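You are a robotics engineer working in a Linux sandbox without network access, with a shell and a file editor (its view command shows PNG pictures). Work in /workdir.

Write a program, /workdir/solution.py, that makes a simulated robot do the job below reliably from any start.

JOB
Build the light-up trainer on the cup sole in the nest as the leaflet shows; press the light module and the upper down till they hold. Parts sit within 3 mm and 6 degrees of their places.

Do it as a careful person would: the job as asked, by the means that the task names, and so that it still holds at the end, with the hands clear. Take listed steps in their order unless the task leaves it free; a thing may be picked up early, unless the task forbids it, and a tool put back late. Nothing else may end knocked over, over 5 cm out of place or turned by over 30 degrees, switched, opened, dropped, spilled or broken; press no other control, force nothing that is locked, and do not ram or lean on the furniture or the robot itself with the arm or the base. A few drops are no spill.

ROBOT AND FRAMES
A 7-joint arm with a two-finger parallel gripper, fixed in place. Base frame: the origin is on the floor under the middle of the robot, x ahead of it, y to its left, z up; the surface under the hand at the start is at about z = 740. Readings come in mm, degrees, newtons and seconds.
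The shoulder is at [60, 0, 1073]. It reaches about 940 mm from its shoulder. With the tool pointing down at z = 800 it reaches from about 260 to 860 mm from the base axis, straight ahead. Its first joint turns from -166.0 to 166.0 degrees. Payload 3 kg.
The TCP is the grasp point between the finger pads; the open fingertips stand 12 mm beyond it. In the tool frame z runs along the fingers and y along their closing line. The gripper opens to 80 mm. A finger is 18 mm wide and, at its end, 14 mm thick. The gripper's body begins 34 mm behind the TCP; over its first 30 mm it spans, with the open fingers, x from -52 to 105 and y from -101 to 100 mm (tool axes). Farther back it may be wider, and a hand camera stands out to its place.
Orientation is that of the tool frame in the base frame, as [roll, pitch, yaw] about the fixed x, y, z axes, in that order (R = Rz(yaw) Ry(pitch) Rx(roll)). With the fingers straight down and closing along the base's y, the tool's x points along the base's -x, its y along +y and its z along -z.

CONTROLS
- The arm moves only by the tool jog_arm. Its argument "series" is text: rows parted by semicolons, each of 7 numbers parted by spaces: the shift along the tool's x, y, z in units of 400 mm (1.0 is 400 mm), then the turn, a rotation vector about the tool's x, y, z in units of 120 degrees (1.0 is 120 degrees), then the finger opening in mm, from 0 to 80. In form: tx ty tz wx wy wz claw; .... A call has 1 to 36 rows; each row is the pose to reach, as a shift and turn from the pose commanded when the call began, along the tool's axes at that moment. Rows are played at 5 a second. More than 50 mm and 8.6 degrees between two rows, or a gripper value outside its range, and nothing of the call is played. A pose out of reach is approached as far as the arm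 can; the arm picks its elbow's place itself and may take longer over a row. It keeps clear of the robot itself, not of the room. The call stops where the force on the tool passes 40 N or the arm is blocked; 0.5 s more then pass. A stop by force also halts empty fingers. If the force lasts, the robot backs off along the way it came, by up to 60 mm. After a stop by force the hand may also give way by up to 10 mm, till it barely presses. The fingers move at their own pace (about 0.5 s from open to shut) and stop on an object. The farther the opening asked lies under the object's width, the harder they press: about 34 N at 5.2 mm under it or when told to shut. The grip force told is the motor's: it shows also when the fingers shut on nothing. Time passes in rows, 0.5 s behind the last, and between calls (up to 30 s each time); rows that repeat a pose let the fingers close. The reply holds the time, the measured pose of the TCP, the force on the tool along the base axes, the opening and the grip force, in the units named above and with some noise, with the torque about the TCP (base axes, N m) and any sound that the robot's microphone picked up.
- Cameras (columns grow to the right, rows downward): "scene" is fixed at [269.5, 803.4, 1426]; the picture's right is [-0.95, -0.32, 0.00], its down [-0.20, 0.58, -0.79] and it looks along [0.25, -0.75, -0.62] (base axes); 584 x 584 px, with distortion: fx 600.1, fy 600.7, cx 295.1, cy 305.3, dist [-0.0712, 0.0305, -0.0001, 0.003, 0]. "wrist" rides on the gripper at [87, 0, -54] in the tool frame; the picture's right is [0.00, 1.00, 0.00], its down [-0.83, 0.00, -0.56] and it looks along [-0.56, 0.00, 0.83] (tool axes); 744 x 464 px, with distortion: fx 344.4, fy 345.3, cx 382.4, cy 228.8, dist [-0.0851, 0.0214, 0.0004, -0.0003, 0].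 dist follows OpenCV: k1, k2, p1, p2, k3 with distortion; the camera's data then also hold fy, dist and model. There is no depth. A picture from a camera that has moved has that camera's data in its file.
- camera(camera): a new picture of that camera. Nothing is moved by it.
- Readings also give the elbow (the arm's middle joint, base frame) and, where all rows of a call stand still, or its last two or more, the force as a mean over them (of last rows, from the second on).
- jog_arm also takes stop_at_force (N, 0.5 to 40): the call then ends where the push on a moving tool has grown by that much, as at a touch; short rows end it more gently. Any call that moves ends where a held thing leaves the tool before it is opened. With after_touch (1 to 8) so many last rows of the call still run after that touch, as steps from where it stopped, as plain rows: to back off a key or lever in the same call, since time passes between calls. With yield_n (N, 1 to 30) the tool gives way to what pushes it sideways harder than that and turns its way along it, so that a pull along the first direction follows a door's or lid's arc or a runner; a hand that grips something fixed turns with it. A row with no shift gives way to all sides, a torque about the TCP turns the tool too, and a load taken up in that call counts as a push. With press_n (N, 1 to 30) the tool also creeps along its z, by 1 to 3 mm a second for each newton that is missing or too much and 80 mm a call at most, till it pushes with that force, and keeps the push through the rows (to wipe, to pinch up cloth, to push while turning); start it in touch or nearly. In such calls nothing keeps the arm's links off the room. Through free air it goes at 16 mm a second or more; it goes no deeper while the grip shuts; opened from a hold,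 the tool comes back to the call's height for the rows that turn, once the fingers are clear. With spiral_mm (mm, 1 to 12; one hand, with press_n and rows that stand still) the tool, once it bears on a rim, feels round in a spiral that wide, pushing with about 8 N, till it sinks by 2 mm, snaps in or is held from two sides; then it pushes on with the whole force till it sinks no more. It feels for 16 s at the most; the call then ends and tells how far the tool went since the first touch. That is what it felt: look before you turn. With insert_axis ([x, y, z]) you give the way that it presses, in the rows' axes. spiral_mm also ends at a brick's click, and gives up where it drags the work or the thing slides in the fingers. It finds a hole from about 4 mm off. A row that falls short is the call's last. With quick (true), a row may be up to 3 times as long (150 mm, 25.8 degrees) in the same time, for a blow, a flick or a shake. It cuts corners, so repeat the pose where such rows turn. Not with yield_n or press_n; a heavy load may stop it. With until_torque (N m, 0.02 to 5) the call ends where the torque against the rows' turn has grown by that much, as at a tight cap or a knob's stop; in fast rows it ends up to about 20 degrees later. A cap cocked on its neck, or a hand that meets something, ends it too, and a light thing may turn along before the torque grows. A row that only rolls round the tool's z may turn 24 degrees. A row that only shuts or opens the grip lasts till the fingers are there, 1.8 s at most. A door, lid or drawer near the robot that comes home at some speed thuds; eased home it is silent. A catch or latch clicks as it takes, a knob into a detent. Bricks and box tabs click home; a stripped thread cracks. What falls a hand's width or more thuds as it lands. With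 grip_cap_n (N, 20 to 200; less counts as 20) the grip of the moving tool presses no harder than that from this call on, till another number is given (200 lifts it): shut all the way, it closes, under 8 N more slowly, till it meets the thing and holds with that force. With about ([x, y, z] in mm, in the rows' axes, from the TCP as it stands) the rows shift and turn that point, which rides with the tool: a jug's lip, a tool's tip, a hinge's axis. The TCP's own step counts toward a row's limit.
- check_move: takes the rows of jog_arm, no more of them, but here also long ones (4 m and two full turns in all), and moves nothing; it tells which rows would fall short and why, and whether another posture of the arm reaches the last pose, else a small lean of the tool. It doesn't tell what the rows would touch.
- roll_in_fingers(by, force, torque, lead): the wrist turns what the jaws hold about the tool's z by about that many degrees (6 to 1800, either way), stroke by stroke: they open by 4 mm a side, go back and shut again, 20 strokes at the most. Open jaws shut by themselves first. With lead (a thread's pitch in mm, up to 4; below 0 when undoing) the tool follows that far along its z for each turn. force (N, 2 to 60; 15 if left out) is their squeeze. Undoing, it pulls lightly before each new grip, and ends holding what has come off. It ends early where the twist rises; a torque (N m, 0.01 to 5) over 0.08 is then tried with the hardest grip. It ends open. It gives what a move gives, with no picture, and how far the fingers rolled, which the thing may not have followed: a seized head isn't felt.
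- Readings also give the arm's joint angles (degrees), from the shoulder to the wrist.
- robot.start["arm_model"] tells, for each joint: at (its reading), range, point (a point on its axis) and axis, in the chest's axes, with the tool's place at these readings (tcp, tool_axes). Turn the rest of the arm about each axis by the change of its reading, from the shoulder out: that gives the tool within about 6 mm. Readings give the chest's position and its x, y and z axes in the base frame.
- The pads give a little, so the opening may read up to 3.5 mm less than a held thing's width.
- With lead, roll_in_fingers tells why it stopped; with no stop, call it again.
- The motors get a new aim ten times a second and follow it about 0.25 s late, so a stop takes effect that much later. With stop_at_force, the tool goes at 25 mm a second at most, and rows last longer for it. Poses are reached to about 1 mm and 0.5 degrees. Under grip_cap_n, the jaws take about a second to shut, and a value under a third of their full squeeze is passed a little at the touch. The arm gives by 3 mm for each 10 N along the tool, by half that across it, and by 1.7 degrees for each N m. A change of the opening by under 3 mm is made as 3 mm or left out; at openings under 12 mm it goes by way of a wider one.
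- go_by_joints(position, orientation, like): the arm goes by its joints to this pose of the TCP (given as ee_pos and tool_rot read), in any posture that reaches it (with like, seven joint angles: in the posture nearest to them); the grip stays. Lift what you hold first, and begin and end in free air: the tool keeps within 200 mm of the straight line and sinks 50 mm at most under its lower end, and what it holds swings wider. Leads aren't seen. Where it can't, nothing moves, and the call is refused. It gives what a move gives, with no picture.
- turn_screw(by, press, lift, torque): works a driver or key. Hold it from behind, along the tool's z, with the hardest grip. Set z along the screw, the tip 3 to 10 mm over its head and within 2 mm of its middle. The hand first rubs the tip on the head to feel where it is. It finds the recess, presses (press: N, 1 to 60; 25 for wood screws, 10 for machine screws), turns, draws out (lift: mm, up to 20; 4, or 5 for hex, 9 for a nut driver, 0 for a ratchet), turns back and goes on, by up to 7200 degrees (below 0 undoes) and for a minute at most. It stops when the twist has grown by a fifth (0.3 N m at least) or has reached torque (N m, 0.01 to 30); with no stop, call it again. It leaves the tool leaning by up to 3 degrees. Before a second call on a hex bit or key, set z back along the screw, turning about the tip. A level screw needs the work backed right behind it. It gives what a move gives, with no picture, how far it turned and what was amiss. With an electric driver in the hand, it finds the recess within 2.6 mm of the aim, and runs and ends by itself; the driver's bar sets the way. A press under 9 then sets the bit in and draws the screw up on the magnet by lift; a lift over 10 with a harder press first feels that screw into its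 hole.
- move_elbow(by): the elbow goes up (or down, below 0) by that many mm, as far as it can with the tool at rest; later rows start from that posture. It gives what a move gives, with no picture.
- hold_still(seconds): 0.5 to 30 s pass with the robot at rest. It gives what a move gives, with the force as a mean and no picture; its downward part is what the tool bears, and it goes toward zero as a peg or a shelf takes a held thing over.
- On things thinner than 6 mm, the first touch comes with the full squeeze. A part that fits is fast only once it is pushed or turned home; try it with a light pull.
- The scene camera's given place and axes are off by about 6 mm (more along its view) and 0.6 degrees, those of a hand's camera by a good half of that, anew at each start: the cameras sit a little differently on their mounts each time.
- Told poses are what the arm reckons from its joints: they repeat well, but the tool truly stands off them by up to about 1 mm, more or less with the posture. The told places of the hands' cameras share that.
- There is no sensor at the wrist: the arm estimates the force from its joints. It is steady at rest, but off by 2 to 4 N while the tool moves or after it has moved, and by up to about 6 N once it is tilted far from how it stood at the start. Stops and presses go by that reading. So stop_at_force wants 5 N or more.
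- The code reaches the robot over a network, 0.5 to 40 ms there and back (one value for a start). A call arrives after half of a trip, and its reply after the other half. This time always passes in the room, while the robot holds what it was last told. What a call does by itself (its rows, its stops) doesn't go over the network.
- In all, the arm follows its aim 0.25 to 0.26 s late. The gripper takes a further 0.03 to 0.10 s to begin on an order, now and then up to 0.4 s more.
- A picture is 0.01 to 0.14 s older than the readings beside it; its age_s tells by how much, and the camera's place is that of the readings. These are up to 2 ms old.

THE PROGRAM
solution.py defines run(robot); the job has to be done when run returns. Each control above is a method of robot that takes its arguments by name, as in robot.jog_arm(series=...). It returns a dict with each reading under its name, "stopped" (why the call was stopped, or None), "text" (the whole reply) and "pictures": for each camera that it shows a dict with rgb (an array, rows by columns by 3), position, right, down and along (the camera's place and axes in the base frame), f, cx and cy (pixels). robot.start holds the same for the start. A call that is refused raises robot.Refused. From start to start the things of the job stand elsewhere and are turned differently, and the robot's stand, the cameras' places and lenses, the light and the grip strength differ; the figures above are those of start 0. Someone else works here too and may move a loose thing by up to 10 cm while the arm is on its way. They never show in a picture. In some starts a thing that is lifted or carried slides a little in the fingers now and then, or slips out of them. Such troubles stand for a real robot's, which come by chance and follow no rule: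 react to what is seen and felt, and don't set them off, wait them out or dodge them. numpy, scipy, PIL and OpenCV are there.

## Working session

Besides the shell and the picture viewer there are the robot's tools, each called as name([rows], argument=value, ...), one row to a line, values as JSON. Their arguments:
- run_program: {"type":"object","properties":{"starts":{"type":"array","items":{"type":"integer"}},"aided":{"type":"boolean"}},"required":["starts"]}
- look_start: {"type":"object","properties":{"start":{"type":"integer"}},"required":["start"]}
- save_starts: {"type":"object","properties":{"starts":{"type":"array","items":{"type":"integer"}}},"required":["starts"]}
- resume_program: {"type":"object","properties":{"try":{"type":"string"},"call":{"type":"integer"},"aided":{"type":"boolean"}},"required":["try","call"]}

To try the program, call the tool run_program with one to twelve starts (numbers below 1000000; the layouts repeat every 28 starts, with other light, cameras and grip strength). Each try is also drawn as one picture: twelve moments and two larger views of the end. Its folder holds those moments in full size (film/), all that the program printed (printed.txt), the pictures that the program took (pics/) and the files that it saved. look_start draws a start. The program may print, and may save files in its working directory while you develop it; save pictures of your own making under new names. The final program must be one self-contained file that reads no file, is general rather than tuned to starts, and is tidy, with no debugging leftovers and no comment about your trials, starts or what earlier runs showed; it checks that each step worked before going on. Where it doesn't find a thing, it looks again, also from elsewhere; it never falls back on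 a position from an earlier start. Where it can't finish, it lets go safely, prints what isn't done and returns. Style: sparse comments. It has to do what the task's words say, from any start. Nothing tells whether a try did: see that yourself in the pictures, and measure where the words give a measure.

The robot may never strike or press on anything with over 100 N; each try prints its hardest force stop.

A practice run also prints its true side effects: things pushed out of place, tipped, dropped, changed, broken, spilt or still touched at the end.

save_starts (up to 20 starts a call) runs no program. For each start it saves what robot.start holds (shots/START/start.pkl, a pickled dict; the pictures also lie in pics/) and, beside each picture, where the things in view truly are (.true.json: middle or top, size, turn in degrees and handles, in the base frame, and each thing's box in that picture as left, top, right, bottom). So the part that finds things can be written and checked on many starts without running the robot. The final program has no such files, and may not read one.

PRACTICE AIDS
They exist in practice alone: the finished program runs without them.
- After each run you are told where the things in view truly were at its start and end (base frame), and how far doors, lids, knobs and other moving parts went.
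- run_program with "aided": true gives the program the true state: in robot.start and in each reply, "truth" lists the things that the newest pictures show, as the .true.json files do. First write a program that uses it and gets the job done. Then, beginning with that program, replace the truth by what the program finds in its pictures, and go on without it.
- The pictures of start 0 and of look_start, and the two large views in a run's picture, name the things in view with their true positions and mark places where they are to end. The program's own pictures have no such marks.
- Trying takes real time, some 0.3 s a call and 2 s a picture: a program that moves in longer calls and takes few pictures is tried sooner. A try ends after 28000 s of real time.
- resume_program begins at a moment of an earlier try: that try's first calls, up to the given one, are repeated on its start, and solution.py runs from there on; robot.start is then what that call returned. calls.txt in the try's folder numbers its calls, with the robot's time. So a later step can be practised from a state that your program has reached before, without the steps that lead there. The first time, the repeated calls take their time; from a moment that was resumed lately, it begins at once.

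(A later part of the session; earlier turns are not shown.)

```bash
cd /workdir; wc -l dev/src/*.py; cat dev/mk.sh; cat dev/src/60_job.py
```

```text
  178 dev/src/00_base.py
  136 dev/src/10_models.py
  504 dev/src/20_vision.py
  223 dev/src/30_arm.py
   89 dev/src/40_bench.py
  101 dev/src/50_grips.py
  591 dev/src/60_job.py
 1822 total
#!/bin/bash
# usage: mk.sh final | mk.sh [extra files]
cd /workdir
if [ "$1" = final ]; then cat dev/src/*.py | grep -v '#D$' > solution.py; else cat dev/src/*.py dev/exp/dbg.py "$@" > solution.py; fi
python -m py_compile solution.py && wc -l solution.py
# ---------------------------------------------------------------- the job

class Missing(Mishap):
    """A part is nowhere to be seen."""


LOOKOUTS = [(x, y, 0) for x in (-410, -140, 130, 390) for y in (-200, 150 if abs(x) > 200 else 90)]
PECKS = [np.zeros(2), *disc(1.2, 6), np.zeros(2), *disc(2.2, 6) @ rz(30)[:2, :2]]
CIRCLES = [rz(1080 * t)[:, 0] * min(4, 16 * t, 24 * (1 - t)) for t in np.linspace(0, 1, 36)]


class Job:
    def __init__(self, robot):
        self.robot, self.arm, self.rng = robot, Arm(robot), np.random.default_rng(1)
        self.bench = self.sole = None
        self.kind = self.grip = self.held = self.held_seen = None
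        self.setbacks, self.pardoned = 0, False
        self.level = 0.0  # How much higher the sole feels than it looks.

    # Getting about

    def travel(self, goal):
        """Goes up, across and down to a pose, as low as is clear for the arm and what it holds."""
        arm, obstacles = self.arm, self.bench.obstacles()
        step = 28.0 if arm.holding else 40.0
        load = self.kind.solid.at(self.held) if arm.holding else None
        margin = 20 if load and self.kind is UPPER else 10

        def clear(pose):
            if load and clearance([load.at(pose)], obstacles, margin) < margin:
                return False
            return arm.room(pose, max(arm.claw, arm.width), obstacles, 10, 10, 3) > 0

        def drawn_in(pose):
            c = arm.polar(pose)
            return arm.unpolar(vec(c[0], 520, c[2], np.clip(c[3], -60, 150), 0, 0))

        low = min(arm.aim.p[2], goal.p[2])
        for detour, height in product((False, True), np.arange(low, max(low + 1, 1050), 20)):
            a, b = [pose + UP * max(0, height - pose.p[2]) for pose in (arm.aim, goal)]
            stops = [a, drawn_in(a), drawn_in(b), b] if detour else [a, b]
            across = [pose for p, q in zip(stops, stops[1:]) for pose in arm.arc(p, q, step)]
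            if all(map(clear, [a, *across[::-1]])):
                arm.go(line(arm.aim, a, step) + [a] + across + [b] + line(b, goal, 25))
                return arm.raise_elbow()
        raise Mishap('no clear way was found')

    def look_at(self, target, distance, leans=(18, 0, 32), yaws=range(0, 360, 30), away_from=None):
        """A picture with the target in its middle."""
        arm, obstacles = self.arm, self.bench.obstacles()
        for further, lean in product((0, 60, 130), leans):
            eyes = [pointing((0, 0, 0), yaw, lean) for yaw in yaws]
            poses = [e + (target - (e @ CAMERA)((0, 0, distance + further))) for e in eyes]
            for pose in sorted(poses, key=lambda p: arm.effort(p, arm.aim)):
                if away_from and pose.R[:, 0] @ away_from.R[:, 0] > 0.5:
                    continue
                if arm.room(pose, arm.claw, obstacles, 16, 16) > 0:
                    self.travel(pose)
                    return arm.look()
        raise Mishap('no place to look from')

    # Finding things

    def find_nest(self):
        """Follows up likely places in the first pictures, then in pictures all round, from high above the bench."""
        arm = self.arm

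        def look_out(bearing, radius):
            arm.go(arm.arc(arm.aim, arm.unpolar(vec(bearing, np.clip(radius, 330, 560), 1050, 0, 0, 0)), 40))
            return arm.look()

        def leads(views):
            found = [match_pockets(view, rough) for view in views for _, rough in nest_candidates(view)]
            return sorted([f for f in found if arm.polar(f[1])[1] < 850], key=lambda f: -f[0])

        first = [View(self.robot.start, camera) for camera in ('scene', 'wrist')]
        for bearing in (None, 0, 50, 100, -50, -100):
            for _, rough in leads(first if bearing is None else [look_out(bearing, 450)])[:2]:
                c = arm.polar(rough)
                view = look_out(c[0], c[1] - 120)
                score, sole = max([match_pockets(view, rough)] + leads([view]), key=lambda f: f[0])
                log('nest', score, sole)  #D
                if score > 0.45:
                    self.sole, self.bench = sole, Bench(sole, arm.shoulder)
                    return
        raise Mishap('the nest was not found')

    def measure_nest(self):
        """Finds the sole's exact pose and the hand camera's offset."""
        arm, bearing = self.arm, self.arm.polar(self.sole)[0]
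        views = [self.look_at(self.sole.p, distance, (lean, 12), bearing + yaw + vec(0, 20, -20))
                 for yaw, lean, distance in ((-90, 0, 220), (0, 0, 240), (45, 25, 250), (90, 0, 220), (180, 0, 220))]
        mount, sole, error = calibrate(views, self.sole)
        log('calibrated', mount, sole, error)  #D
        if error > 0.5:
            self.find_nest()
            raise Mishap('the pictures of the sole do not agree')
        arm.mount, self.sole, self.bench = mount, sole, Bench(sole, arm.shoulder)

    def measure_leaflet(self):
        """Till the leaflet has been seen, the arm keeps out of the whole strip behind the nest."""
        frame = self.bench.frame
        for x, distance in ((0, 380), (-120, 330), (120, 330), (0, 480)):
            view = self.look_at(frame((x, 290, 110)), distance, (-20, -10, 0), frame.yaw + vec(90, 105, 75))
            leaflet = find_leaflet(view, frame + frame.R[:, 1] * 220)
            if leaflet:
                self.bench.leaflet = leaflet.solid
                break

    def survey(self, kind=None, near=None, shift=0):
        """Looks over the bench, all of it or till a part of this kind shows clearly."""
        places = [self.bench.frame(p) + shift * vec(1, 0.6, 0) for p in LOOKOUTS]
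        while places:
            near = self.arm.aim.p if near is None or kind is None else near
            places.sort(key=lambda p: -np.linalg.norm(p - near))
            try:
                view = self.look_at(places.pop(), 340, (12, 0, 28), away_from=self.arm.aim if shift else None)
            except Mishap:
                continue
            if any(part.kind is kind and part.score > 0.7 for part in self.bench.update(view)):
                break
        log('survey', [(p.kind.name, p.middle.round().tolist(), round(p.pose.tilt), round(p.score, 2)) for p in self.bench.loose])  #D

    def examine(self, part):
        """The part as a close look shows it, or None where it isn't there. One that seems tipped gets two looks."""
        def apart(a, b=part):
            return np.linalg.norm(a.middle - b.middle)

        kind, bench, views, best = part.kind, self.bench, [], None
        for leans in ((20, 32, 0), (32, 20, 0) if kind.small else (5, 20, 32)):
            try:
                views.append(self.look_at(part.middle, 190 if kind.small else 270, leans,
                                          away_from=views[0].tool if views else None))
            except Mishap:
                if not views:
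                    raise
                break
            found = bench.update(views[-1], KINDS if kind.small else [kind], 400)
            log('examine', kind.name, [(p.pose, round(p.score, 2)) for p in found if p.kind is kind])  #D
            best = min([p for p in found if p.kind is kind and p.score > 0.68 and apart(p) < 40], key=apart, default=best)
            if best.upright if best else not any(p.kind is kind for p in bench.loose):
                break
        if best and kind is UPPER and not best.upright:
            best = Part(kind, fit(views, kind, best.pose, np.eye(6), (12, 8, 5, 3, 3), 5)[0])
            log('  refined', best.pose)  #D
        same = 20 if kind.small or not best else np.inf
        bench.loose = [p for p in bench.loose if p.kind is not kind or apart(p, best or part) > same]
        bench.loose += [best] if best else []
        return best

    def search(self, kind, place):
        """A part that lies anyhow near a place, as pictures from three sides show it, or None."""
        def allowed(point):
            return self.bench.may_hold(point) and np.linalg.norm(point - target) < (170 if kind.small else 320)

        arm, target, views = self.arm, vec(*place[:2], self.sole.p[2]), []
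        arm.claw = 0.0
        if not kind.small:
            arm.move(arm.aim + UP * np.clip(940 - arm.aim.p[2], 0, 200))
        for yaw in sorted((-75, 45, 165), key=lambda a: abs(a - arm.polar(arm.aim)[3])):
            yaws = heading(target - arm.shoulder) + yaw + vec(0, 25, -25)
            with suppress(Mishap):
                views.append(self.look_at(target, 210 if kind.small else 360, (17, 27, 5), yaws))
        part = kind is MODULE and find_by_disc(views, allowed)
        part = part or find_stray([self.bench.unblocked(v, kind, False) for v in views], kind, allowed)
        log('search', kind.name, part and (self.sole.inv @ part.pose, self.sole.inv(part.middle), part.on_bench), truth(self))  #D
        return part

    def locate(self, kind):
        near, shifts = self.arm.aim.p, [0, None, 70, -70]
        for _ in range(14):
            known = [part for part in self.bench.loose if part.kind is kind]
            if known:
                near = max(known, key=lambda p: min(p.score, 0.8) - np.linalg.norm(p.middle - self.arm.aim.p) / 3000)
                part, near = self.examine(near), near.middle
                if part:
                    return part
            elif shifts:
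                shift = shifts.pop(0)
                if shift is None:
                    self.retrieve(self.search(kind, self.sole.p))
                else:
                    self.survey(kind, near, shift)
        raise Missing('no %s was found' % kind.name)

    # Handling

    def opening(self, part, tool, grip):
        """The finger opening with which this pose can be reached round a part, and the room that it leaves."""
        obstacles = self.bench.obstacles(part)
        tight = [] if part.kind is UPPER else [(6, 2)] if part.on_bench else [(5, 0.3), (3, 0)]
        for extra, least in [(16, 2.9), (11, 2)] + tight:
            width = min(grip.width + extra, 80)
            room = self.arm.room(tool, width, obstacles, 6, least)
            if room > 0 and all(self.arm.room(back(tool, d), width, obstacles, 2, min(least, 2)) > 0 for d in (15, 45)):
                return width, room + extra / 4
        return 0, 0

    def grasp(self, part, pose, grip, opening, rise=25):
        """Takes a part, which stands at this pose, after a last look at it."""
        arm, kind = self.arm, part.kind
        level = ON_LEVEL[:3 if kind.period or not part.upright else 2]
        arm.claw = opening
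        self.travel(back(pose @ grip.pose, 45))
        view = self.bench.unblocked(arm.look(), kind, part.on_bench)
        right, shown = filled(view, kind, pose)
        seen, share = fit([view], kind, pose, level, (6, 3, 2))
        log('last look', kind.name, pose.inv @ seen, np.round([right, shown, share], 2), 'opening', round(opening, 1))  #D
        if part.on_bench and shown > 0.3 and right < (0.7 if kind.small else 0.5) and right + share < 1.1:
            raise Mishap('the %s is not where it was seen' % kind.name)
        if shown > 0.6 and share > 0.6 and kind.small and part.on_bench:
            pose = seen
        tool = pose @ grip.pose
        arm.move(back(tool, 20 if part.on_bench else 30))
        if arm.touch(back(tool, 1), 8, 3):
            arm.move(back(tool, 45))
            raise Mishap('the fingers met something beside the %s' % kind.name)
        arm.settle(tool, 0.4 if kind.small and part.on_bench else 0.8)
        self.kind, self.grip, self.held = kind, grip, grip.pose.inv + arm.pose.inv(tool.p) * (1, 0, 1)
        if not arm.grip(grip.width, grip.doubt):
            log('missed', arm.width, grip.width)  #D
            arm.open(opening)
            arm.move(back(tool, 45))
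            raise Mishap('the fingers missed the %s' % kind.name)
        self.bench.loose.remove(part)
        self.held_seen, arm.snaps = self.in_hand(arm.look()), 0
        log('gripped', arm.width, 'held', self.held @ grip.pose, 'seen', self.held_seen[0] @ grip.pose, round(self.held_seen[1], 2), 'N', arm.last['gripper_force'])  #D
        arm.move(arm.aim + rise * UP, 8)

    def in_hand(self, view):
        """The held part's pose in the tool's frame, free to sink and to swing between the pads; and how well it fits."""
        squash = 1 if self.kind is UPPER else min(1, (self.arm.width + 0.7) / self.grip.width)
        pose, (_, y, z) = view.tool @ Pose(R=np.diag([1, squash, 1])) @ self.held, view.tool.R.T
        swing = np.r_[np.radians(np.cross(y, pose.p - view.tool(0.7 * TIP))), y]
        free = vec(np.r_[z, 0, 0, 0], swing * (0.2 if self.kind.small else 1))
        pose, share = fit([view], self.kind, pose, free, (11 if self.kind.small else 24, 9, 5, 3, 2), 3)
        return Pose(R=np.diag([1, 1 / squash, 1])) @ view.tool.inv @ pose, share

    def landing(self, grip, kind, attitude, spots, obstacles):
        """The tool pose at which a part in this attitude can be set down on open bench, or None."""
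        arm, tool = self.arm, Pose(R=attitude) @ grip.pose
        low = min((kind.points @ attitude.T)[:, 2].min(), min(f.low[2] for f in fingers(tool, 0)) - 1.5)
        if min(piece.at(tool).low[2] for piece in HAND) - low < 5:
            return None
        rest, shuffle = Pose(-low * UP, attitude), 300 if kind.small and abs(attitude[2, 2]) < 0.5 else 0
        for spot in spots[:40:3]:
            poses = [resting(kind, rest, yaw, kind.middle, spot) for yaw in range(0, 360, 30)]
            for pose in sorted(poses, key=lambda p: arm.effort(p @ grip.pose, arm.aim) + shuffle * self.rng.random()):
                tool = pose @ grip.pose
                if clearance([kind.solid.at(pose + 4 * UP)], obstacles[1:], 15) >= 15 and all(
                        arm.room(p, grip.width + 16, obstacles, 2, 2, 12) > 0 for p in (tool, back(tool, 50))):
                    return tool
        return None

    def set_down(self, landing):
        arm, kind = self.arm, self.kind
        self.travel(landing + 30 * UP)
        arm.move(landing + (5 if kind.small else 12) * UP, 10)
        arm.touch(landing - (8 if kind is UPPER else 0.5) * UP, 6, 2)
        self.leave()

    def leave(self):
        """Lets go of a part that is down on the bench."""
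        arm, kind, pose = self.arm, self.kind, self.arm.pose @ self.held
        arm.open(self.grip.width + 8)
        arm.open(self.grip.width + 16)
        arm.move(back(arm.aim, 50), 12)
        rest = max(kind.rests, key=lambda r: r.R[2] @ pose.R[2])
        self.bench.loose.append(Part(kind, resting(kind, rest, pose.yaw, kind.middle, pose(kind.middle))))
< truncated lines 284-319 >
...y + loop * (way - rz(720 * t) @ way) for t in np.linspace(0, 1, 36) ** 1.3]
            tools = [pointing(top + TIP + off * way, yaw) for yaw in range(0, 360, 30)]
            for tool in sorted(tools, key=lambda t: arm.effort(t, arm.aim)):
                if all(arm.room(tool + shift - UP, 0, obstacles, 1, 0.5) > 0 for shift in path[::3]):
                    log('rub', self.sole.inv @ tool, self.sole.R.T @ way, loop)  #D
                    arm.claw, arm.let_go_at = 0.0, part.middle
                    self.travel(tool + 25 * UP)
                    arm.move(tool + 8 * UP, 8)
                    arm.touch(tool - 6 * UP, 5)
                    log('  touched', self.sole.inv(arm.pose(TIP)), arm.last['ft_force'])  #D
                    arm.play([arm.aim + shift for shift in path], press_n=5)
                    log('  rubbed', self.sole.inv(arm.pose(TIP)), arm.last['ft_force'])  #D
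                    return arm.move(arm.aim + 30 * UP, 8)

    def slide(self, part):
        """Draws the upper over the bench by its vamp, since it would swing if it were lifted there."""
        arm, grips = self.arm, vamp_grips(part)
        grips = [grip for grip in grips if self.opening(part, part.pose @ grip.pose, grip)[0]]
        for grip in grips[2 * self.setbacks % max(len(grips), 1):][:24:3]:
            tool = part.pose @ grip.pose
            way = self.way_over_bench(part, tool + 5 * UP)
            if way:
                log('slide', grip.pose, [arm.polar(w).round()[[0, 1, 3]].tolist() for w in way])  #D
                self.grasp(part, part.pose, grip, self.opening(part, tool, grip)[0], 5)
                try:
                    return arm.go([pose for a, b in zip(way, way[1:]) for pose in line(a, b, 12, 4)] + [way[-1] - 5 * UP])
                finally:
                    self.leave()
        raise Mishap('the upper cannot be reached')

    def way_over_bench(self, part, tool):
        """Tool poses that take the upper round what stands in its way, till it lies free with its cone in easy reach."""
        arm, obstacles = self.arm, self.bench.obstacles(part)
        load, cone = part.solid.at(tool.inv), tool.inv(part.pose(UPPER.patches[0].middle))
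        least = vec(*[clearance([part.solid], [solid], 14) - 2 for solid in obstacles[1:]])
        queue, seen = [(0, [(0, 0, 0)])], set()
        while queue and len(seen) < 1500:
            cost, way = heappop(queue)
            if way[-1] in seen:
                continue
            seen.add(way[-1])
            poses = [tool.moved(vec(*node) * (20, 20, 8) @ ON_LEVEL) for node in way]
            end, loads = poses[-1], [load.at(poses[-1])]
            room = vec(*[clearance(loads, [solid], 50) for solid in obstacles[1:]])
            if any(room < least) or not self.bench.within(end.p) or arm.room(end, 70, obstacles, 2, 2, 4) < 0:
                continue
            left = max(np.linalg.norm((end(cone) - arm.shoulder)[:2]) - 720, 0) + 50 - room.min()
            if left < 1 and len(way) > 1:
                return poses
            for step in product((-1, 0, 1), repeat=3):
                heappush(queue, (left + 6 * len(way) + np.linalg.norm(step), way + [tuple(np.add(way[-1], step))]))
        return None

    def retrieve(self, part):
        """Sees to it that a stray part lies on the bench."""
        if part:
            self.bench.loose.append(part)
            if not part.on_bench:
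                self.arm.let_go_at = part.middle
                self.shift(part)
        self.arm.let_go_at = None

    def recover(self, seat):
        """After a mishap, brings the part in question back to the bench; true if it sits in its seat already."""
        arm, kind = self.arm, self.kind
        self.bench.loose = [part for part in self.bench.loose if part.on_bench]
        if arm.holding:
            self.put_down()
        if arm.let_go_at is None:
            return False
        part = self.search(kind, arm.let_go_at)
        if arm.snaps and kind in (MODULE, UPPER):
            return True
        self.pardoned = part and part.sits_at(seat) and not self.pardoned
        if not self.pardoned:
            self.retrieve(part)
        return self.pardoned

    def put_down(self):
        arm, obstacles = self.arm, self.bench.obstacles()
        arm.move(arm.aim + UP * np.clip(self.sole.p[2] + 45 - self.kind.solid.at(arm.aim @ self.held).low[2], 0, 50), 8)
        spots = self.bench.spots(self.kind, arm.aim.p, obstacles)
        for attitude in (np.eye(3), (arm.aim @ self.held).R)[::-1 if self.kind.small else 1]:
            landing = self.landing(self.grip, self.kind, attitude, spots, obstacles)
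            if landing:
                return self.set_down(landing @ self.grip.pose.inv @ self.held.inv)
        raise Mishap('there is no place to put the %s down' % self.kind.name)

    def take(self, kind, grips, seat):
        """Picks up a part by one of the grips that suit its seat, moving it first where none of them can be had."""
        arm = self.arm
        grips = [grip for grip in grips if arm.posture(seat @ grip.pose, 12)] or grips
        for _ in range(5):
            part, options = self.locate(kind), []
            for grip, spin in product(grips, range(0, 360, kind.period or 15)) if part.upright else ():
                pose = part.pose @ flat(0, 0, 0, spin)
                opening, room = self.opening(part, pose @ grip.pose, grip)
                if opening:
                    turning = arm.effort(pose @ grip.pose, arm.aim) + arm.effort(pose @ grip.pose, seat @ grip.pose)
                    options.append((room - turning / 200 + self.setbacks * self.rng.random(), pose, grip, opening))
            if options:
                return self.grasp(part, *max(options, key=lambda o: o[0])[1:])
            self.shift(part)
        raise Mishap('the %s cannot be brought into a good place' % kind.name)

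    def bring(self, seat, above, empty=()):
        """Carries the held part over its seat; gives the tool pose at which it is seated, allowing for any slide."""
        self.travel(self.sole @ (seat + above) @ self.held.inv)
        view = self.arm.look()
        (before, fitted_before), (now, fitted) = self.held_seen, self.in_hand(view)
        if empty:
            solids = [(view.tool @ now)(self.kind.points)] + [part.solid.points for part in self.bench.fitted]
            self.sole = track_sole(view.without(solids), self.sole, empty)
        slide = now @ before.inv
        sunk, swung = slide(0.7 * TIP)[2] - 0.7 * TIP[2], rotvec(slide.R)[1]
        log('hover', self.kind.name, 'slide', slide(0.7 * TIP) - 0.7 * TIP, round(swung, 1), round(fitted, 2), self.arm.width, self.arm.last['gripper_force'])  #D
        if fitted > 0.5 * fitted_before > 0.1:
            if abs(swung) > 10:
                raise Mishap('the %s has turned in the fingers' % self.kind.name)
            if self.kind.small:
                self.held += UP * np.clip(sunk - 0.5, 0, BITE - 1)
            elif sunk > 1.5 or abs(swung) > 1.5:
                self.held = slide @ self.held
        return self.sole @ seat @ self.held.inv + self.level * UP

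    def lower(self, goal, start, deep_enough, way_out=0.0):
        """Lowers the held part from `start` over its seat, feeling round while it stands on an edge; gives its height."""
        arm = self.arm
        for peck in PECKS:
            shift = self.sole.R @ np.r_[peck, 0]
            arm.settle(goal + shift + start * UP)
            arm.touch(arm.aim - (start + 2) * UP)
            log('lower', peck.round(1), self.sole.R.T @ (arm.pose.p - goal.p), 'tip', self.sole.inv(arm.pose(TIP))[2].round(2))  #D
            if 2.3 < arm.pose.p[2] - goal.p[2] < deep_enough + 2.5:
                arm.press(8)
                log('  pressed', self.sole.R.T @ (arm.pose.p - goal.p), 'tip', self.sole.inv(arm.pose(TIP))[2].round(2))  #D
            height = arm.pose.p[2] - goal.p[2]
            if height < deep_enough:
                return height
            arm.move(arm.aim + max(start - height, 1) * UP, 3)
        arm.move(goal + way_out + (start + 4) * UP, 4)
        raise Mishap('the %s does not go in' % self.kind.name)

    def feel(self, top):
        """Touches down with shut fingers on a point of the sole's frame; gives how far above it they stop."""
        arm = self.arm
        arm.open(0)
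        if arm.width > 3:
            arm.holding = True
            raise Mishap('the %s is still between the fingers' % self.kind.name)
        tools = [self.sole @ pointing(top + TIP + self.level * UP, yaw) for yaw in (90, -90)]
        if top[0] < -80:
            tools = [tool @ flat(0, 0, 0, 90) for tool in tools]
        tool = min(tools, key=lambda t: arm.effort(t, arm.aim) + (0 if arm.posture(t) else 999))
        if arm.aim.gap(tool + 20 * UP)[0] > 30 or arm.aim.gap(tool)[1] > 25:
            self.travel(tool + 30 * UP)
        arm.move(tool + 12 * UP, 8)
        arm.touch(tool - 4 * UP, 7, 2)
        log('felt', top, round(self.level, 2), round(arm.pose.p[2] - tool.p[2], 2))  #D
        return arm.pose.p[2] - tool.p[2]

    def press_home(self):
        """Pushes on, harder and harder, till the catch has been heard."""
        for force in (12, 22, 30, 30):
            self.arm.press(force)
            log('press', force, self.sole.inv(self.arm.pose(TIP)), self.arm.snaps)  #D
            if self.arm.snaps and force > 12:
                return True
        return False

    # The leaflet's steps

    def check(self, kind, seat, felt_right, distance):
        """Accepts a part as fitted if it felt right and a picture shows it in its seat."""
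        self.arm.move(self.arm.aim + 40 * UP, 10)
        self.bench.fitted.append(Part(kind, seat))
        try:
            view = self.look_at(self.sole((0, 0, 8)), distance, (26, 34, 18), self.sole.yaw + vec(90, -90))
        finally:
            part = self.bench.fitted.pop()
        pose, share = fit([view], kind, seat, ON_LEVEL[:3 if kind.period else 2], (6, 4, 2))
        right = filled(view, kind, pose)[0]
        log('sits', kind.name, seat.inv @ pose, round(share, 2), round(right, 2), truth(self))  #D
        seen_right = Part(kind, pose).sits_at(seat) and share > 0.25 and right > 0.7
        if not (felt_right and (seen_right or kind in (MODULE, UPPER))):
            raise Mishap('the %s does not sit right' % kind.name)
        self.bench.fitted.append(part)
        self.arm.let_go_at = None

    def fit_part(self, pocket):
        arm, kind, seat = self.arm, pocket.kind, self.sole @ pocket.seat
        if not self.recover(seat):
            self.take(kind, pocket_grips(pocket), seat)
            # At the heel the fingers only fit between the walls when they come from the toe's side.
            inward = 10 if pocket.off[0] else 0
            goal = self.bring(pocket.seat, vec(inward, 0, 42), POCKETS[POCKETS.index(pocket):])
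            aside = self.sole.R[:, 0] * inward
            arm.move(goal + aside + 28 * UP, 10)
            if arm.touch(goal + aside + 12 * UP, 8, 4):
                raise Mishap('something lies in the way of the %s' % kind.name)
            height = self.lower(goal, POCKET_DEPTH + 1.8, 4.7, aside)
            if height < 2.5:
                arm.move(arm.aim + UP * min(3 - height, 1.5))
            arm.open(self.grip.width + (3.5 if inward else 2))
            if inward:
                arm.move(arm.aim + 2 * aside, 4)
                if arm.width < self.grip.width + 2:
                    arm.move(arm.aim + aside, 4)
            arm.move(arm.aim + 18 * UP, 5)
        top, limit = pocket.seat((*np.clip(pocket.off, -3, 3), HEIGHT)), 4.2 if kind is MODULE else 2.3
        height = self.feel(top)
        if limit < height < 9:
            # A part that is cocked on its pocket's rim drops in when it is rubbed.
            arm.play([arm.aim + shift for shift in CIRCLES], press_n=5)
            log('  circled', self.sole.inv(arm.pose(TIP)), arm.last['ft_force'])  #D
            arm.move(arm.aim + 15 * UP, 5)
            height = self.feel(top)
        felt_right = -2.3 < height < limit and (kind is not MODULE or self.press_home())
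        self.check(kind, self.sole @ pocket.seat, felt_right, 185)
        self.level += 0 if kind is MODULE else height / 2

    def fit_midsole(self):
        arm, seat = self.arm, self.sole @ MIDSOLE_SEAT
        if not self.recover(seat):
            self.take(MIDSOLE, waist_grips(), seat)
            self.lower(self.bring(MIDSOLE_SEAT, 36 * UP), 16, 3.3)
            arm.open(self.grip.width + 2.5)
            arm.move(arm.aim + 25 * UP, 5)
        toe = self.feel(UPPER_SEAT((65, 0, 0)))
        arm.move(arm.aim + 20 * UP)
        self.check(MIDSOLE, seat, max(toe, self.feel(UPPER_SEAT((-70, 0, 0)))) < 2, 220)

    def fit_upper(self):
        arm, seat = self.arm, self.sole @ UPPER_SEAT
        if not self.recover(seat):
            self.take(UPPER, cone_grips(), seat)
            self.lower(self.bring(UPPER_SEAT, 32 * UP), 9, 3.9)
            arm.open(78)
            arm.move(arm.aim + 35 * UP, 8)
        self.check(UPPER, seat, self.feel(UPPER_SEAT((-50, 0, UPPER_HEIGHT))) < 4.5 and self.press_home(), 320)

    def steps(self):
        yield 'finding the nest', self.find_nest
        yield 'measuring the sole', self.measure_nest
        yield 'finding the leaflet', self.measure_leaflet
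        yield 'looking over the bench', self.survey
        for pocket in POCKETS:
            yield 'fitting the ' + pocket.kind.name, partial(self.fit_part, pocket)
        yield 'fitting the midsole', self.fit_midsole
        yield 'fitting the upper', self.fit_upper

    def attempt(self, step):
        self.pardoned = False
        for self.setbacks in range(12):
            try:
                self.arm.unwind()
                step()
                return True
            except (Mishap, self.robot.Refused) as trouble:
                print('Trouble:', trouble)
                log('  at', self.sole and self.sole.inv @ self.arm.pose, self.arm.width, self.arm.last['stopped'], truth(self))  #D
                if isinstance(trouble, Missing):
                    break
        return False

    def stand_clear(self):
        """Lets go of what is still held, on the bench or else on what lies beneath, and lifts the hand."""
        arm = self.arm
        with suppress(Mishap, self.robot.Refused):
            if arm.holding:
                self.put_down()
        with suppress(Mishap, self.robot.Refused):
            if arm.holding:
                arm.touch(arm.aim + UP * (TABLE + 15 - arm.aim.p[2]), 8, 4)
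                arm.open(self.grip.width + 12)
            arm.move(arm.aim + UP * np.clip(980 - arm.aim.p[2], 0, 250))


def run(robot):
    job = Job(robot)
    steps = list(job.steps())
    try:
        while steps and job.attempt(steps[0][1]):
            steps.pop(0)
    finally:
        job.stand_clear()
        print('Not done: ' + ', '.join(name for name, _ in steps) if steps else 'The trainer is built.')
```

```bash
cd /workdir; sed -n 236,285p dev/src/60_job.py; cat dev/src/00_base.py dev/src/10_models.py
```

```text
        pose, share = fit([view], self.kind, pose, free, (11 if self.kind.small else 24, 9, 5, 3, 2), 3)
        return Pose(R=np.diag([1, 1 / squash, 1])) @ view.tool.inv @ pose, share

    def landing(self, grip, kind, attitude, spots, obstacles):
        """The tool pose at which a part in this attitude can be set down on open bench, or None."""
        arm, tool = self.arm, Pose(R=attitude) @ grip.pose
        low = min((kind.points @ attitude.T)[:, 2].min(), min(f.low[2] for f in fingers(tool, 0)) - 1.5)
        if min(piece.at(tool).low[2] for piece in HAND) - low < 5:
            return None
        rest, shuffle = Pose(-low * UP, attitude), 300 if kind.small and abs(attitude[2, 2]) < 0.5 else 0
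        for spot in spots[:40:3]:
            poses = [resting(kind, rest, yaw, kind.middle, spot) for yaw in range(0, 360, 30)]
            for pose in sorted(poses, key=lambda p: arm.effort(p @ grip.pose, arm.aim) + shuffle * self.rng.random()):
                tool = pose @ grip.pose
                if clearance([kind.solid.at(pose + 4 * UP)], obstacles[1:], 15) >= 15 and all(
                        arm.room(p, grip.width + 16, obstacles, 2, 2, 12) > 0 for p in (tool, back(tool, 50))):
                    return tool
        return None

    def set_down(self, landing):
        arm, kind = self.arm, self.kind
        self.travel(landing + 30 * UP)
        arm.move(landing + (5 if kind.small else 12) * UP, 10)
        arm.touch(landing - (8 if kind is UPPER else 0.5) * UP, 6, 2)
        self.leave()

    def leave(self):
        """Lets go of a part that is down on the bench."""
        arm, kind, pose = self.arm, self.kind, self.arm.pose @ self.held
        arm.open(self.grip.width + 8)
        arm.open(self.grip.width + 16)
        arm.move(back(arm.aim, 50), 12)
        rest = max(kind.rests, key=lambda r: r.R[2] @ pose.R[2])
        self.bench.loose.append(Part(kind, resting(kind, rest, pose.yaw, kind.middle, pose(kind.middle))))
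        arm.let_go_at = None

    def shift(self, part):
        """Puts a part onto open bench, upright if that can be done in one go."""
        def feasible():
            for grip, attitude, cost in sorted(ways_to_move(part), key=lambda m: m[2] + chance * self.rng.random()):
                opening, room = self.opening(part, part.pose @ grip.pose, grip)
                if opening:
                    yield (0 if part.on_bench else cost - 10 * room + chance * self.rng.random()), grip, attitude, opening

        obstacles, chance, moves = self.bench.obstacles(part), 12 * self.setbacks, feasible()
        spots = self.bench.spots(part.kind, part.middle, obstacles)
        if part.on_bench and (part.upright or part.kind.small):
            spots = [spot for spot in spots if np.linalg.norm(spot - part.middle) > 45]
        while batch := list(islice(moves, 1 if part.on_bench else 30)):
            for _, grip, attitude, opening in sorted(batch, key=lambda m: m[0]):
"""Builds the light-up trainer on the cup sole in the nest. Units: mm, degrees, newtons."""
from contextlib import suppress
from copy import copy
from functools import cache, partial
from heapq import heappop, heappush
from itertools import combinations, islice, product

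import cv2
import numpy as np
from scipy.ndimage import map_coordinates
from scipy.spatial import ConvexHull
from scipy.spatial.transform import Rotation

# ---------------------------------------------------------------- geometry

TABLE = 740.0
DOWN = np.diag([-1.0, 1.0, -1.0])
UP = np.array([0.0, 0.0, 1.0])
ON_LEVEL = np.eye(6)[[0, 1, 5]]


def vec(*a):
    return np.array(a, float)


def unit(a):
    return a / np.linalg.norm(a, axis=-1, keepdims=True)


def turn(w):
    return Rotation.from_rotvec(w, degrees=True).as_matrix()


def rotvec(R):
    return Rotation.from_matrix(R).as_rotvec(degrees=True)


def rx(a):
    return turn([a, 0, 0])


def ry(a):
    return turn([0, a, 0])


def rz(a):
    return turn([0, 0, a])


def wrap(a, period=360.0):
    return (a + period / 2) % period - period / 2


def heading(v):
    return np.degrees(np.arctan2(v[1], v[0]))


class Pose:
    def __init__(self, p=(0, 0, 0), R=np.eye(3)):
        self.p, self.R = np.array(p, float), np.array(R, float)

    def __call__(self, points):
        return np.asarray(points, float) @ self.R.T + self.p

    def __matmul__(self, other):
        return Pose(self(other.p), self.R @ other.R)

    def __add__(self, shift):
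        return Pose(self.p + shift, self.R)

    def __sub__(self, shift):
        return Pose(self.p - shift, self.R)

    def __repr__(self):
        return '(%.1f %.1f %.1f | %.1f %.1f %.1f)' % (*self.p, *Rotation.from_matrix(self.R).as_euler('xyz', True))

    @property
    def inv(self):
        return Pose(-self.p @ self.R, self.R.T)

    @property
    def yaw(self):
        return heading(self.R[:, 0])

    @property
    def tilt(self):
        return np.degrees(np.arccos(np.clip(self.R[2, 2], -1, 1)))

    def moved(self, d):
        """Shifted by d[:3] and turned about its own origin by d[3:], both in the outer frame."""
        return Pose(self.p + d[:3], turn(d[3:]) @ self.R)

    def gap(self, other):
        return np.linalg.norm(self.p - other.p), np.linalg.norm(rotvec(self.R.T @ other.R))


def flat(x, y, z, yaw):
    return Pose((x, y, z), rz(yaw))


def back(pose, by):
    return pose @ Pose((0, 0, -by))


def lift(xy, z):
    return np.c_[xy, np.broadcast_to(z, len(xy))]


def disc(r, n=32):
    a = np.arange(n) * 2 * np.pi / n
    return r * np.c_[np.cos(a), np.sin(a)]


def rounded(length, width, r, n=4):
    a = np.linspace(0, np.pi / 2, n)
    corners = [(1, 1), (-1, 1), (-1, -1), (1, -1)]
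    return np.vstack([vec(*c) * vec(length / 2 - r, width / 2 - r)
                      + r * np.c_[np.cos(a + k * np.pi / 2), np.sin(a + k * np.pi / 2)]
                      for k, c in enumerate(corners)])


def grown(outline, by):
    """A counter-clockwise outline with each side moved outward."""
    side = unit(np.roll(outline, -1, 0) - outline)
    n = np.c_[side[:, 1], -side[:, 0]]
    m = n + np.roll(n, 1, 0)
    return outline + by * m / np.sum(m * n, 1, keepdims=True)


def along(outline, spacing):
    """Evenly spaced points of a closed outline, and its direction at each."""
    ring = np.vstack([outline, outline[:1]])
    s = np.r_[0, np.cumsum(np.linalg.norm(np.diff(ring, axis=0), axis=1))]
    n = int(s[-1] / spacing)
    at = (np.arange(n) + 0.5) * s[-1] / n
    k = np.searchsorted(s, at) - 1
    side = unit(ring[k + 1] - ring[k])
    return ring[k] + side * (at - s[k])[:, None], side


def box(x0, x1, y0, y1, z0, z1):
    return vec(*[(x, y, z) for x in (x0, x1) for y in (y0, y1) for z in (z0, z1)])


def slab(outline, z0, z1):
    return np.vstack([lift(outline, z0), lift(outline, z1)])


class Solid:
    """A convex body."""

    def __init__(self, points, planes=None):
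        if planes is None:
            shell = ConvexHull(points)
            points, planes = points[shell.vertices], np.unique(shell.equations.round(3), axis=0)
        self.points, self.planes = points, planes
        self.low, self.high = points.min(0), points.max(0)

    def at(self, pose):
        n = self.planes[:, :3] @ pose.R.T
        return Solid(pose(self.points), np.c_[n, self.planes[:, 3] - n @ pose.p])

    def beyond(self, points):
        return (points @ self.planes[:, :3].T + self.planes[:, 3]).min(0).max()


def clearance(these, those, enough=30.0):
    """A lower bound of the least distance between two lists of solids, up to `enough`."""
    if not these or not those:
        return enough
    low, high = np.array([b.low for b in those]), np.array([b.high for b in those])
    for a in these:
        apart = np.maximum(low - a.high, a.low - high).max(1)
        for k in np.flatnonzero(apart < enough):
            enough = min(enough, max(apart[k], a.beyond(those[k].points), those[k].beyond(a.points)))
    return enough


# ---------------------------------------------------------------- the kit
# The sole's frame: x to the toe, z up, origin on the floor inside the cup.
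# Each part's frame has its origin under its middle and lies like the sole's once it is fitted.

FLOOR = 21.6
RIM = 22.0
HEIGHT = 15.0
POCKET_DEPTH = 6.6
MIDSOLE_THICKNESS = 8.0
UPPER_HEIGHT = 115.0
WALL = vec((-108, 0), (-106, -9), (-100, -17), (-90, -23.5), (-80, -27), (-60, -31), (-40, -34), (-20, -36.5),
           (0, -39), (30, -41), (50, -39.6), (70, -34), (90, -24), (100, -17), (108, -6), (110, 5), (107, 17),
           (100, 27.6), (90, 34), (70, 41), (50, 42.4), (30, 42), (0, 39.5), (-20, 37), (-40, 34), (-60, 31.5),
           (-80, 27), (-90, 23.5), (-100, 17), (-106, 9))

# Colours: a range of hue and the least saturation.
RED, ORANGE, YELLOW, GREEN = (-38, 12, 0.28), (13, 34, 0.45), (41, 58, 0.56), (90, 140, 0.25)
MINT, BLUE, PURPLE, PINK, TAN = (148, 182, 0.4), (195, 228, 0.36), (245, 280, 0.33), (300, 345, 0.25), (30, 50, 0.33)
DARK, PALE = 'dark', 'pale'


class Patch:
    """A convex piece of one colour. With `faces`, it shows from that side only."""

    def __init__(self, colour, points, faces=None):
        self.colour, self.points, self.faces = colour, points, faces
        self.middle = (points.min(0) + points.max(0)) / 2
        self.samples = np.vstack([points.mean(0) + (points - points.mean(0)) * k for k in (0.3, 0.6, 0.85)])

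    def shows(self, pose, eye):
        return self.faces is None or unit(pose.inv(eye.p) - self.middle) @ self.faces > 0.3


class Kind:
    """A kind of part. `rests` are the ways it can lie on a level, `period` the turn that maps it onto itself."""

    def __init__(self, name, points, patches, rests, period=360):
        self.name, self.points, self.patches, self.rests, self.period = name, points, patches, rests, period
        self.solid = Solid(points)
        self.middle = (points.min(0) + points.max(0)) / 2
        self.small = np.ptp(points[:, 0]) < 100
        self.main = np.vstack([patch.points for patch in patches if patch.faces is None])
        self.marks = [patch for patch in patches if patch.faces is not None]
        self.radius = np.linalg.norm(self.main - self.main.mean(0), axis=1).max()


def small_kind(name, colour, outline, period, tipped, marks=()):
    inner = grown(outline, -0.8)
    points = np.vstack([lift(inner, 0.0), slab(outline, 0.8, HEIGHT - 0.8), lift(inner, HEIGHT)])
    rests = [Pose(-UP * (points @ R.T)[:, 2].min(), R) for R in [np.eye(3), *tipped]]
    kind = Kind(name, points, [Patch(colour, points), *marks], rests, period)
    kind.outline = outline
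    return kind


def midsole_kind():
    fore = vec((9.5, -20.1), (25.2, -39.1), (45.1, -38.4), (60.2, -35.6), (75.2, -30.6), (91.4, -22.7), (100.2, -15.7),
               (105, -9.3), (107.6, -1.8), (108, 9.4), (105.5, 17.9), (100.8, 24.9), (96.7, 28.7), (88.3, 33.7),
               (79.5, 36.9), (66, 39.9), (53.7, 41.2), (40.3, 41.3), (25.8, 40.2), (9.5, 20.5))
    heel = vec((-32.8, 20.5), (-42.8, 31.6), (-65.8, 28.7), (-81.9, 25), (-93.3, 20.1), (-100.8, 14.5), (-105.4, 6.9),
               (-106.3, -1), (-104.7, -8.1), (-99.4, -15.4), (-91, -20.8), (-76.6, -25.9), (-61.7, -28.8),
               (-43.1, -30.8), (-32.8, -20.1))
    waist = vec((-32.8, -20.1), (9.5, -20.1), (9.5, 20.5), (-32.8, 20.5))
    patches = [Patch(BLUE, slab(piece, 0.5, MIDSOLE_THICKNESS)) for piece in (waist, fore, heel)]
    return Kind('midsole', np.vstack([p.points for p in patches]), patches, [Pose()])


def upper_kind():
    cone = np.vstack([lift(rounded(61, 33, 13) + (-63.5, 0), 97.0), lift(rounded(58, 31.6, 13) + CONE, UPPER_HEIGHT)])
    toe = vec((56, -32, 33), (74, -31, 28), (90, -21, 30), (102, -10, 31), (106, 6, 31), (101, 20, 31), (89, 32, 28),
              (81, 35, 28), (58, 36, 33), (59, -14, 45), (58, 19, 44), (85, 5, 41))
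    side = vec((-65, 30, 3), (-11, 37, 1), (30, 42, 1), (55, 42, 3), (55, 42, 25), (0, 38, 32), (-65, 32, 40))
    patches = [Patch(MINT, cone), Patch(PINK, side, vec(0, 1, 0)), Patch(PINK, side * (1, -0.96, 1), vec(0, -1, 0)),
               Patch(DARK, toe, UP), Patch(TAN, slab(grown(WALL, -2), 0, 3), -UP)]
    body = np.vstack([slab(WALL[::2], 0, 28), slab(rounded(80, 48, 20, 3) + (-62, 0), 60, 100), toe])
    lying = [Pose(40.5 * UP, ry(-5.4) @ rx(roll)) for roll in (96, -96)]
    kind = Kind('lasted upper', np.vstack([body, cone]), patches, [Pose(), *lying])
    kind.body = Solid(body)
    return kind


def leaflet_kind():
    """The leaflet on its stand, known by the drawings of the last's cone, the midsole and the shoe from above."""
    board = Pose(R=rx(60))
    drawings = [(MINT, -53, 82.5, 14, 10, -15), (MINT, 87.5, 50.5, 19, 10, 0), (MINT, -171, 70, 10, 7, -10),
                (BLUE, 126, 150, 17, 10, -12), (BLUE, 169, 139, 24, 13, -12), (DARK, 126, 51, 69, 28.5, 0)]
    patches = [Patch(colour, (board @ flat(x, y, 0, yaw))(lift(disc(1, 24) * (a, b), 0.0)))
               for colour, x, y, a, b, yaw in drawings]
    stand = np.vstack([board(box(-212, 212, 0, 308, -6, 2)), box(-212, 212, 195, 195, 0, 0)])
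    return Kind('leaflet', stand, patches, [Pose()])


CONE = vec(-64, 0)
HEEL_POD = small_kind('heel pod', ORANGE, disc(10), 0, [rx(90)])
FORE_POD = small_kind('forefoot pod', GREEN, disc(10), 0, [rx(90)])
BAR = small_kind('light bar', RED, rounded(30, 8, 1.5), 180, [rx(90), ry(90)])
MODULE = small_kind('light module', DARK, rounded(28, 22, 2.5), 180, [rx(90), ry(90)],
                    [Patch(PALE, lift(disc(8.3), HEIGHT), UP)])
DISC = Kind('disc', slab(disc(8.3), -1, 0), [Patch(PALE, lift(disc(8.3), 0.0))], [])
ARCH = small_kind('arch support', PURPLE, rounded(18, 48, 4.5), 180, [ry(90)])
TOE_PAD = small_kind('toe pad', YELLOW, vec((-11, -20.5), (-9.5, -21.7), (3, -20), (11, -9), (11, 9), (3, 20),
                                            (-9.5, 21.7), (-11, 20.5)), 360, [ry(-90), ry(90)])
MIDSOLE, UPPER, LEAFLET = midsole_kind(), upper_kind(), leaflet_kind()
KINDS = [UPPER, MIDSOLE, HEEL_POD, BAR, MODULE, ARCH, FORE_POD, TOE_PAD]


class Pocket:
    """A place for a small part. The hand stands turned by `yaw` and shifted by `off` to keep clear of the wall."""

    def __init__(self, kind, x, y, yaw=90, off=(0, 0)):
        self.kind, self.seat, self.yaw, self.off = kind, Pose((x, y, -POCKET_DEPTH)), yaw, vec(*off)
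        self.outline = grown(kind.outline, 0.5 if kind.period else 0.42) + (x, y)


POCKETS = [Pocket(HEEL_POD, -89.1, 0, 0, (8, 0)), Pocket(HEEL_POD, -64, 15.5, 105), Pocket(HEEL_POD, -64, -15.5, 75),
           Pocket(BAR, -27, 25, off=(0, -3)), Pocket(BAR, -27, -25, off=(0, 3)), Pocket(MODULE, -29, 0),
           Pocket(ARCH, 9, 0), Pocket(FORE_POD, 44, 20), Pocket(FORE_POD, 44, -16), Pocket(TOE_PAD, 80, 4.1)]
MIDSOLE_SEAT = Pose((0, 0, HEIGHT - POCKET_DEPTH))
UPPER_SEAT = MIDSOLE_SEAT + MIDSOLE_THICKNESS * UP

NEST = [Solid(slab(rounded(296, 138, 8, 2) + (-3, 0), -FLOOR, -12)),
        Solid(slab(rounded(252, 122, 8, 2) + (-2.7, 0), -FLOOR, 0))]
CUP = Solid(slab(grown(WALL, 6.5), -10, RIM))
OUTWARD = unit(WALL - np.roll(WALL, 1, 0))[:, ::-1] * (1, -1)
WALLS = [Solid(slab(np.vstack([WALL[[k - 1, k]], grown(WALL, 6.5)[[k - 1, k]]]), 0, RIM)) for k in range(len(WALL))]

CAMERA = Pose((86.6, 0, -54), ry(-34.2) @ rz(90))


def finger_hulls(width):
    """What the two fingers hide from the hand camera, in the tool frame."""
    pad = box(-9, 9, -1, 14, -6, 12)
    shank = np.vstack([box(-9, 9, 8, 15, -6, -6), box(-11, 11, 6, 27, -45, -26)])
    return [(piece + (0, width / 2, 0)) * (1, side, 1) for piece in (pad, shank) for side in (1, -1)]
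```

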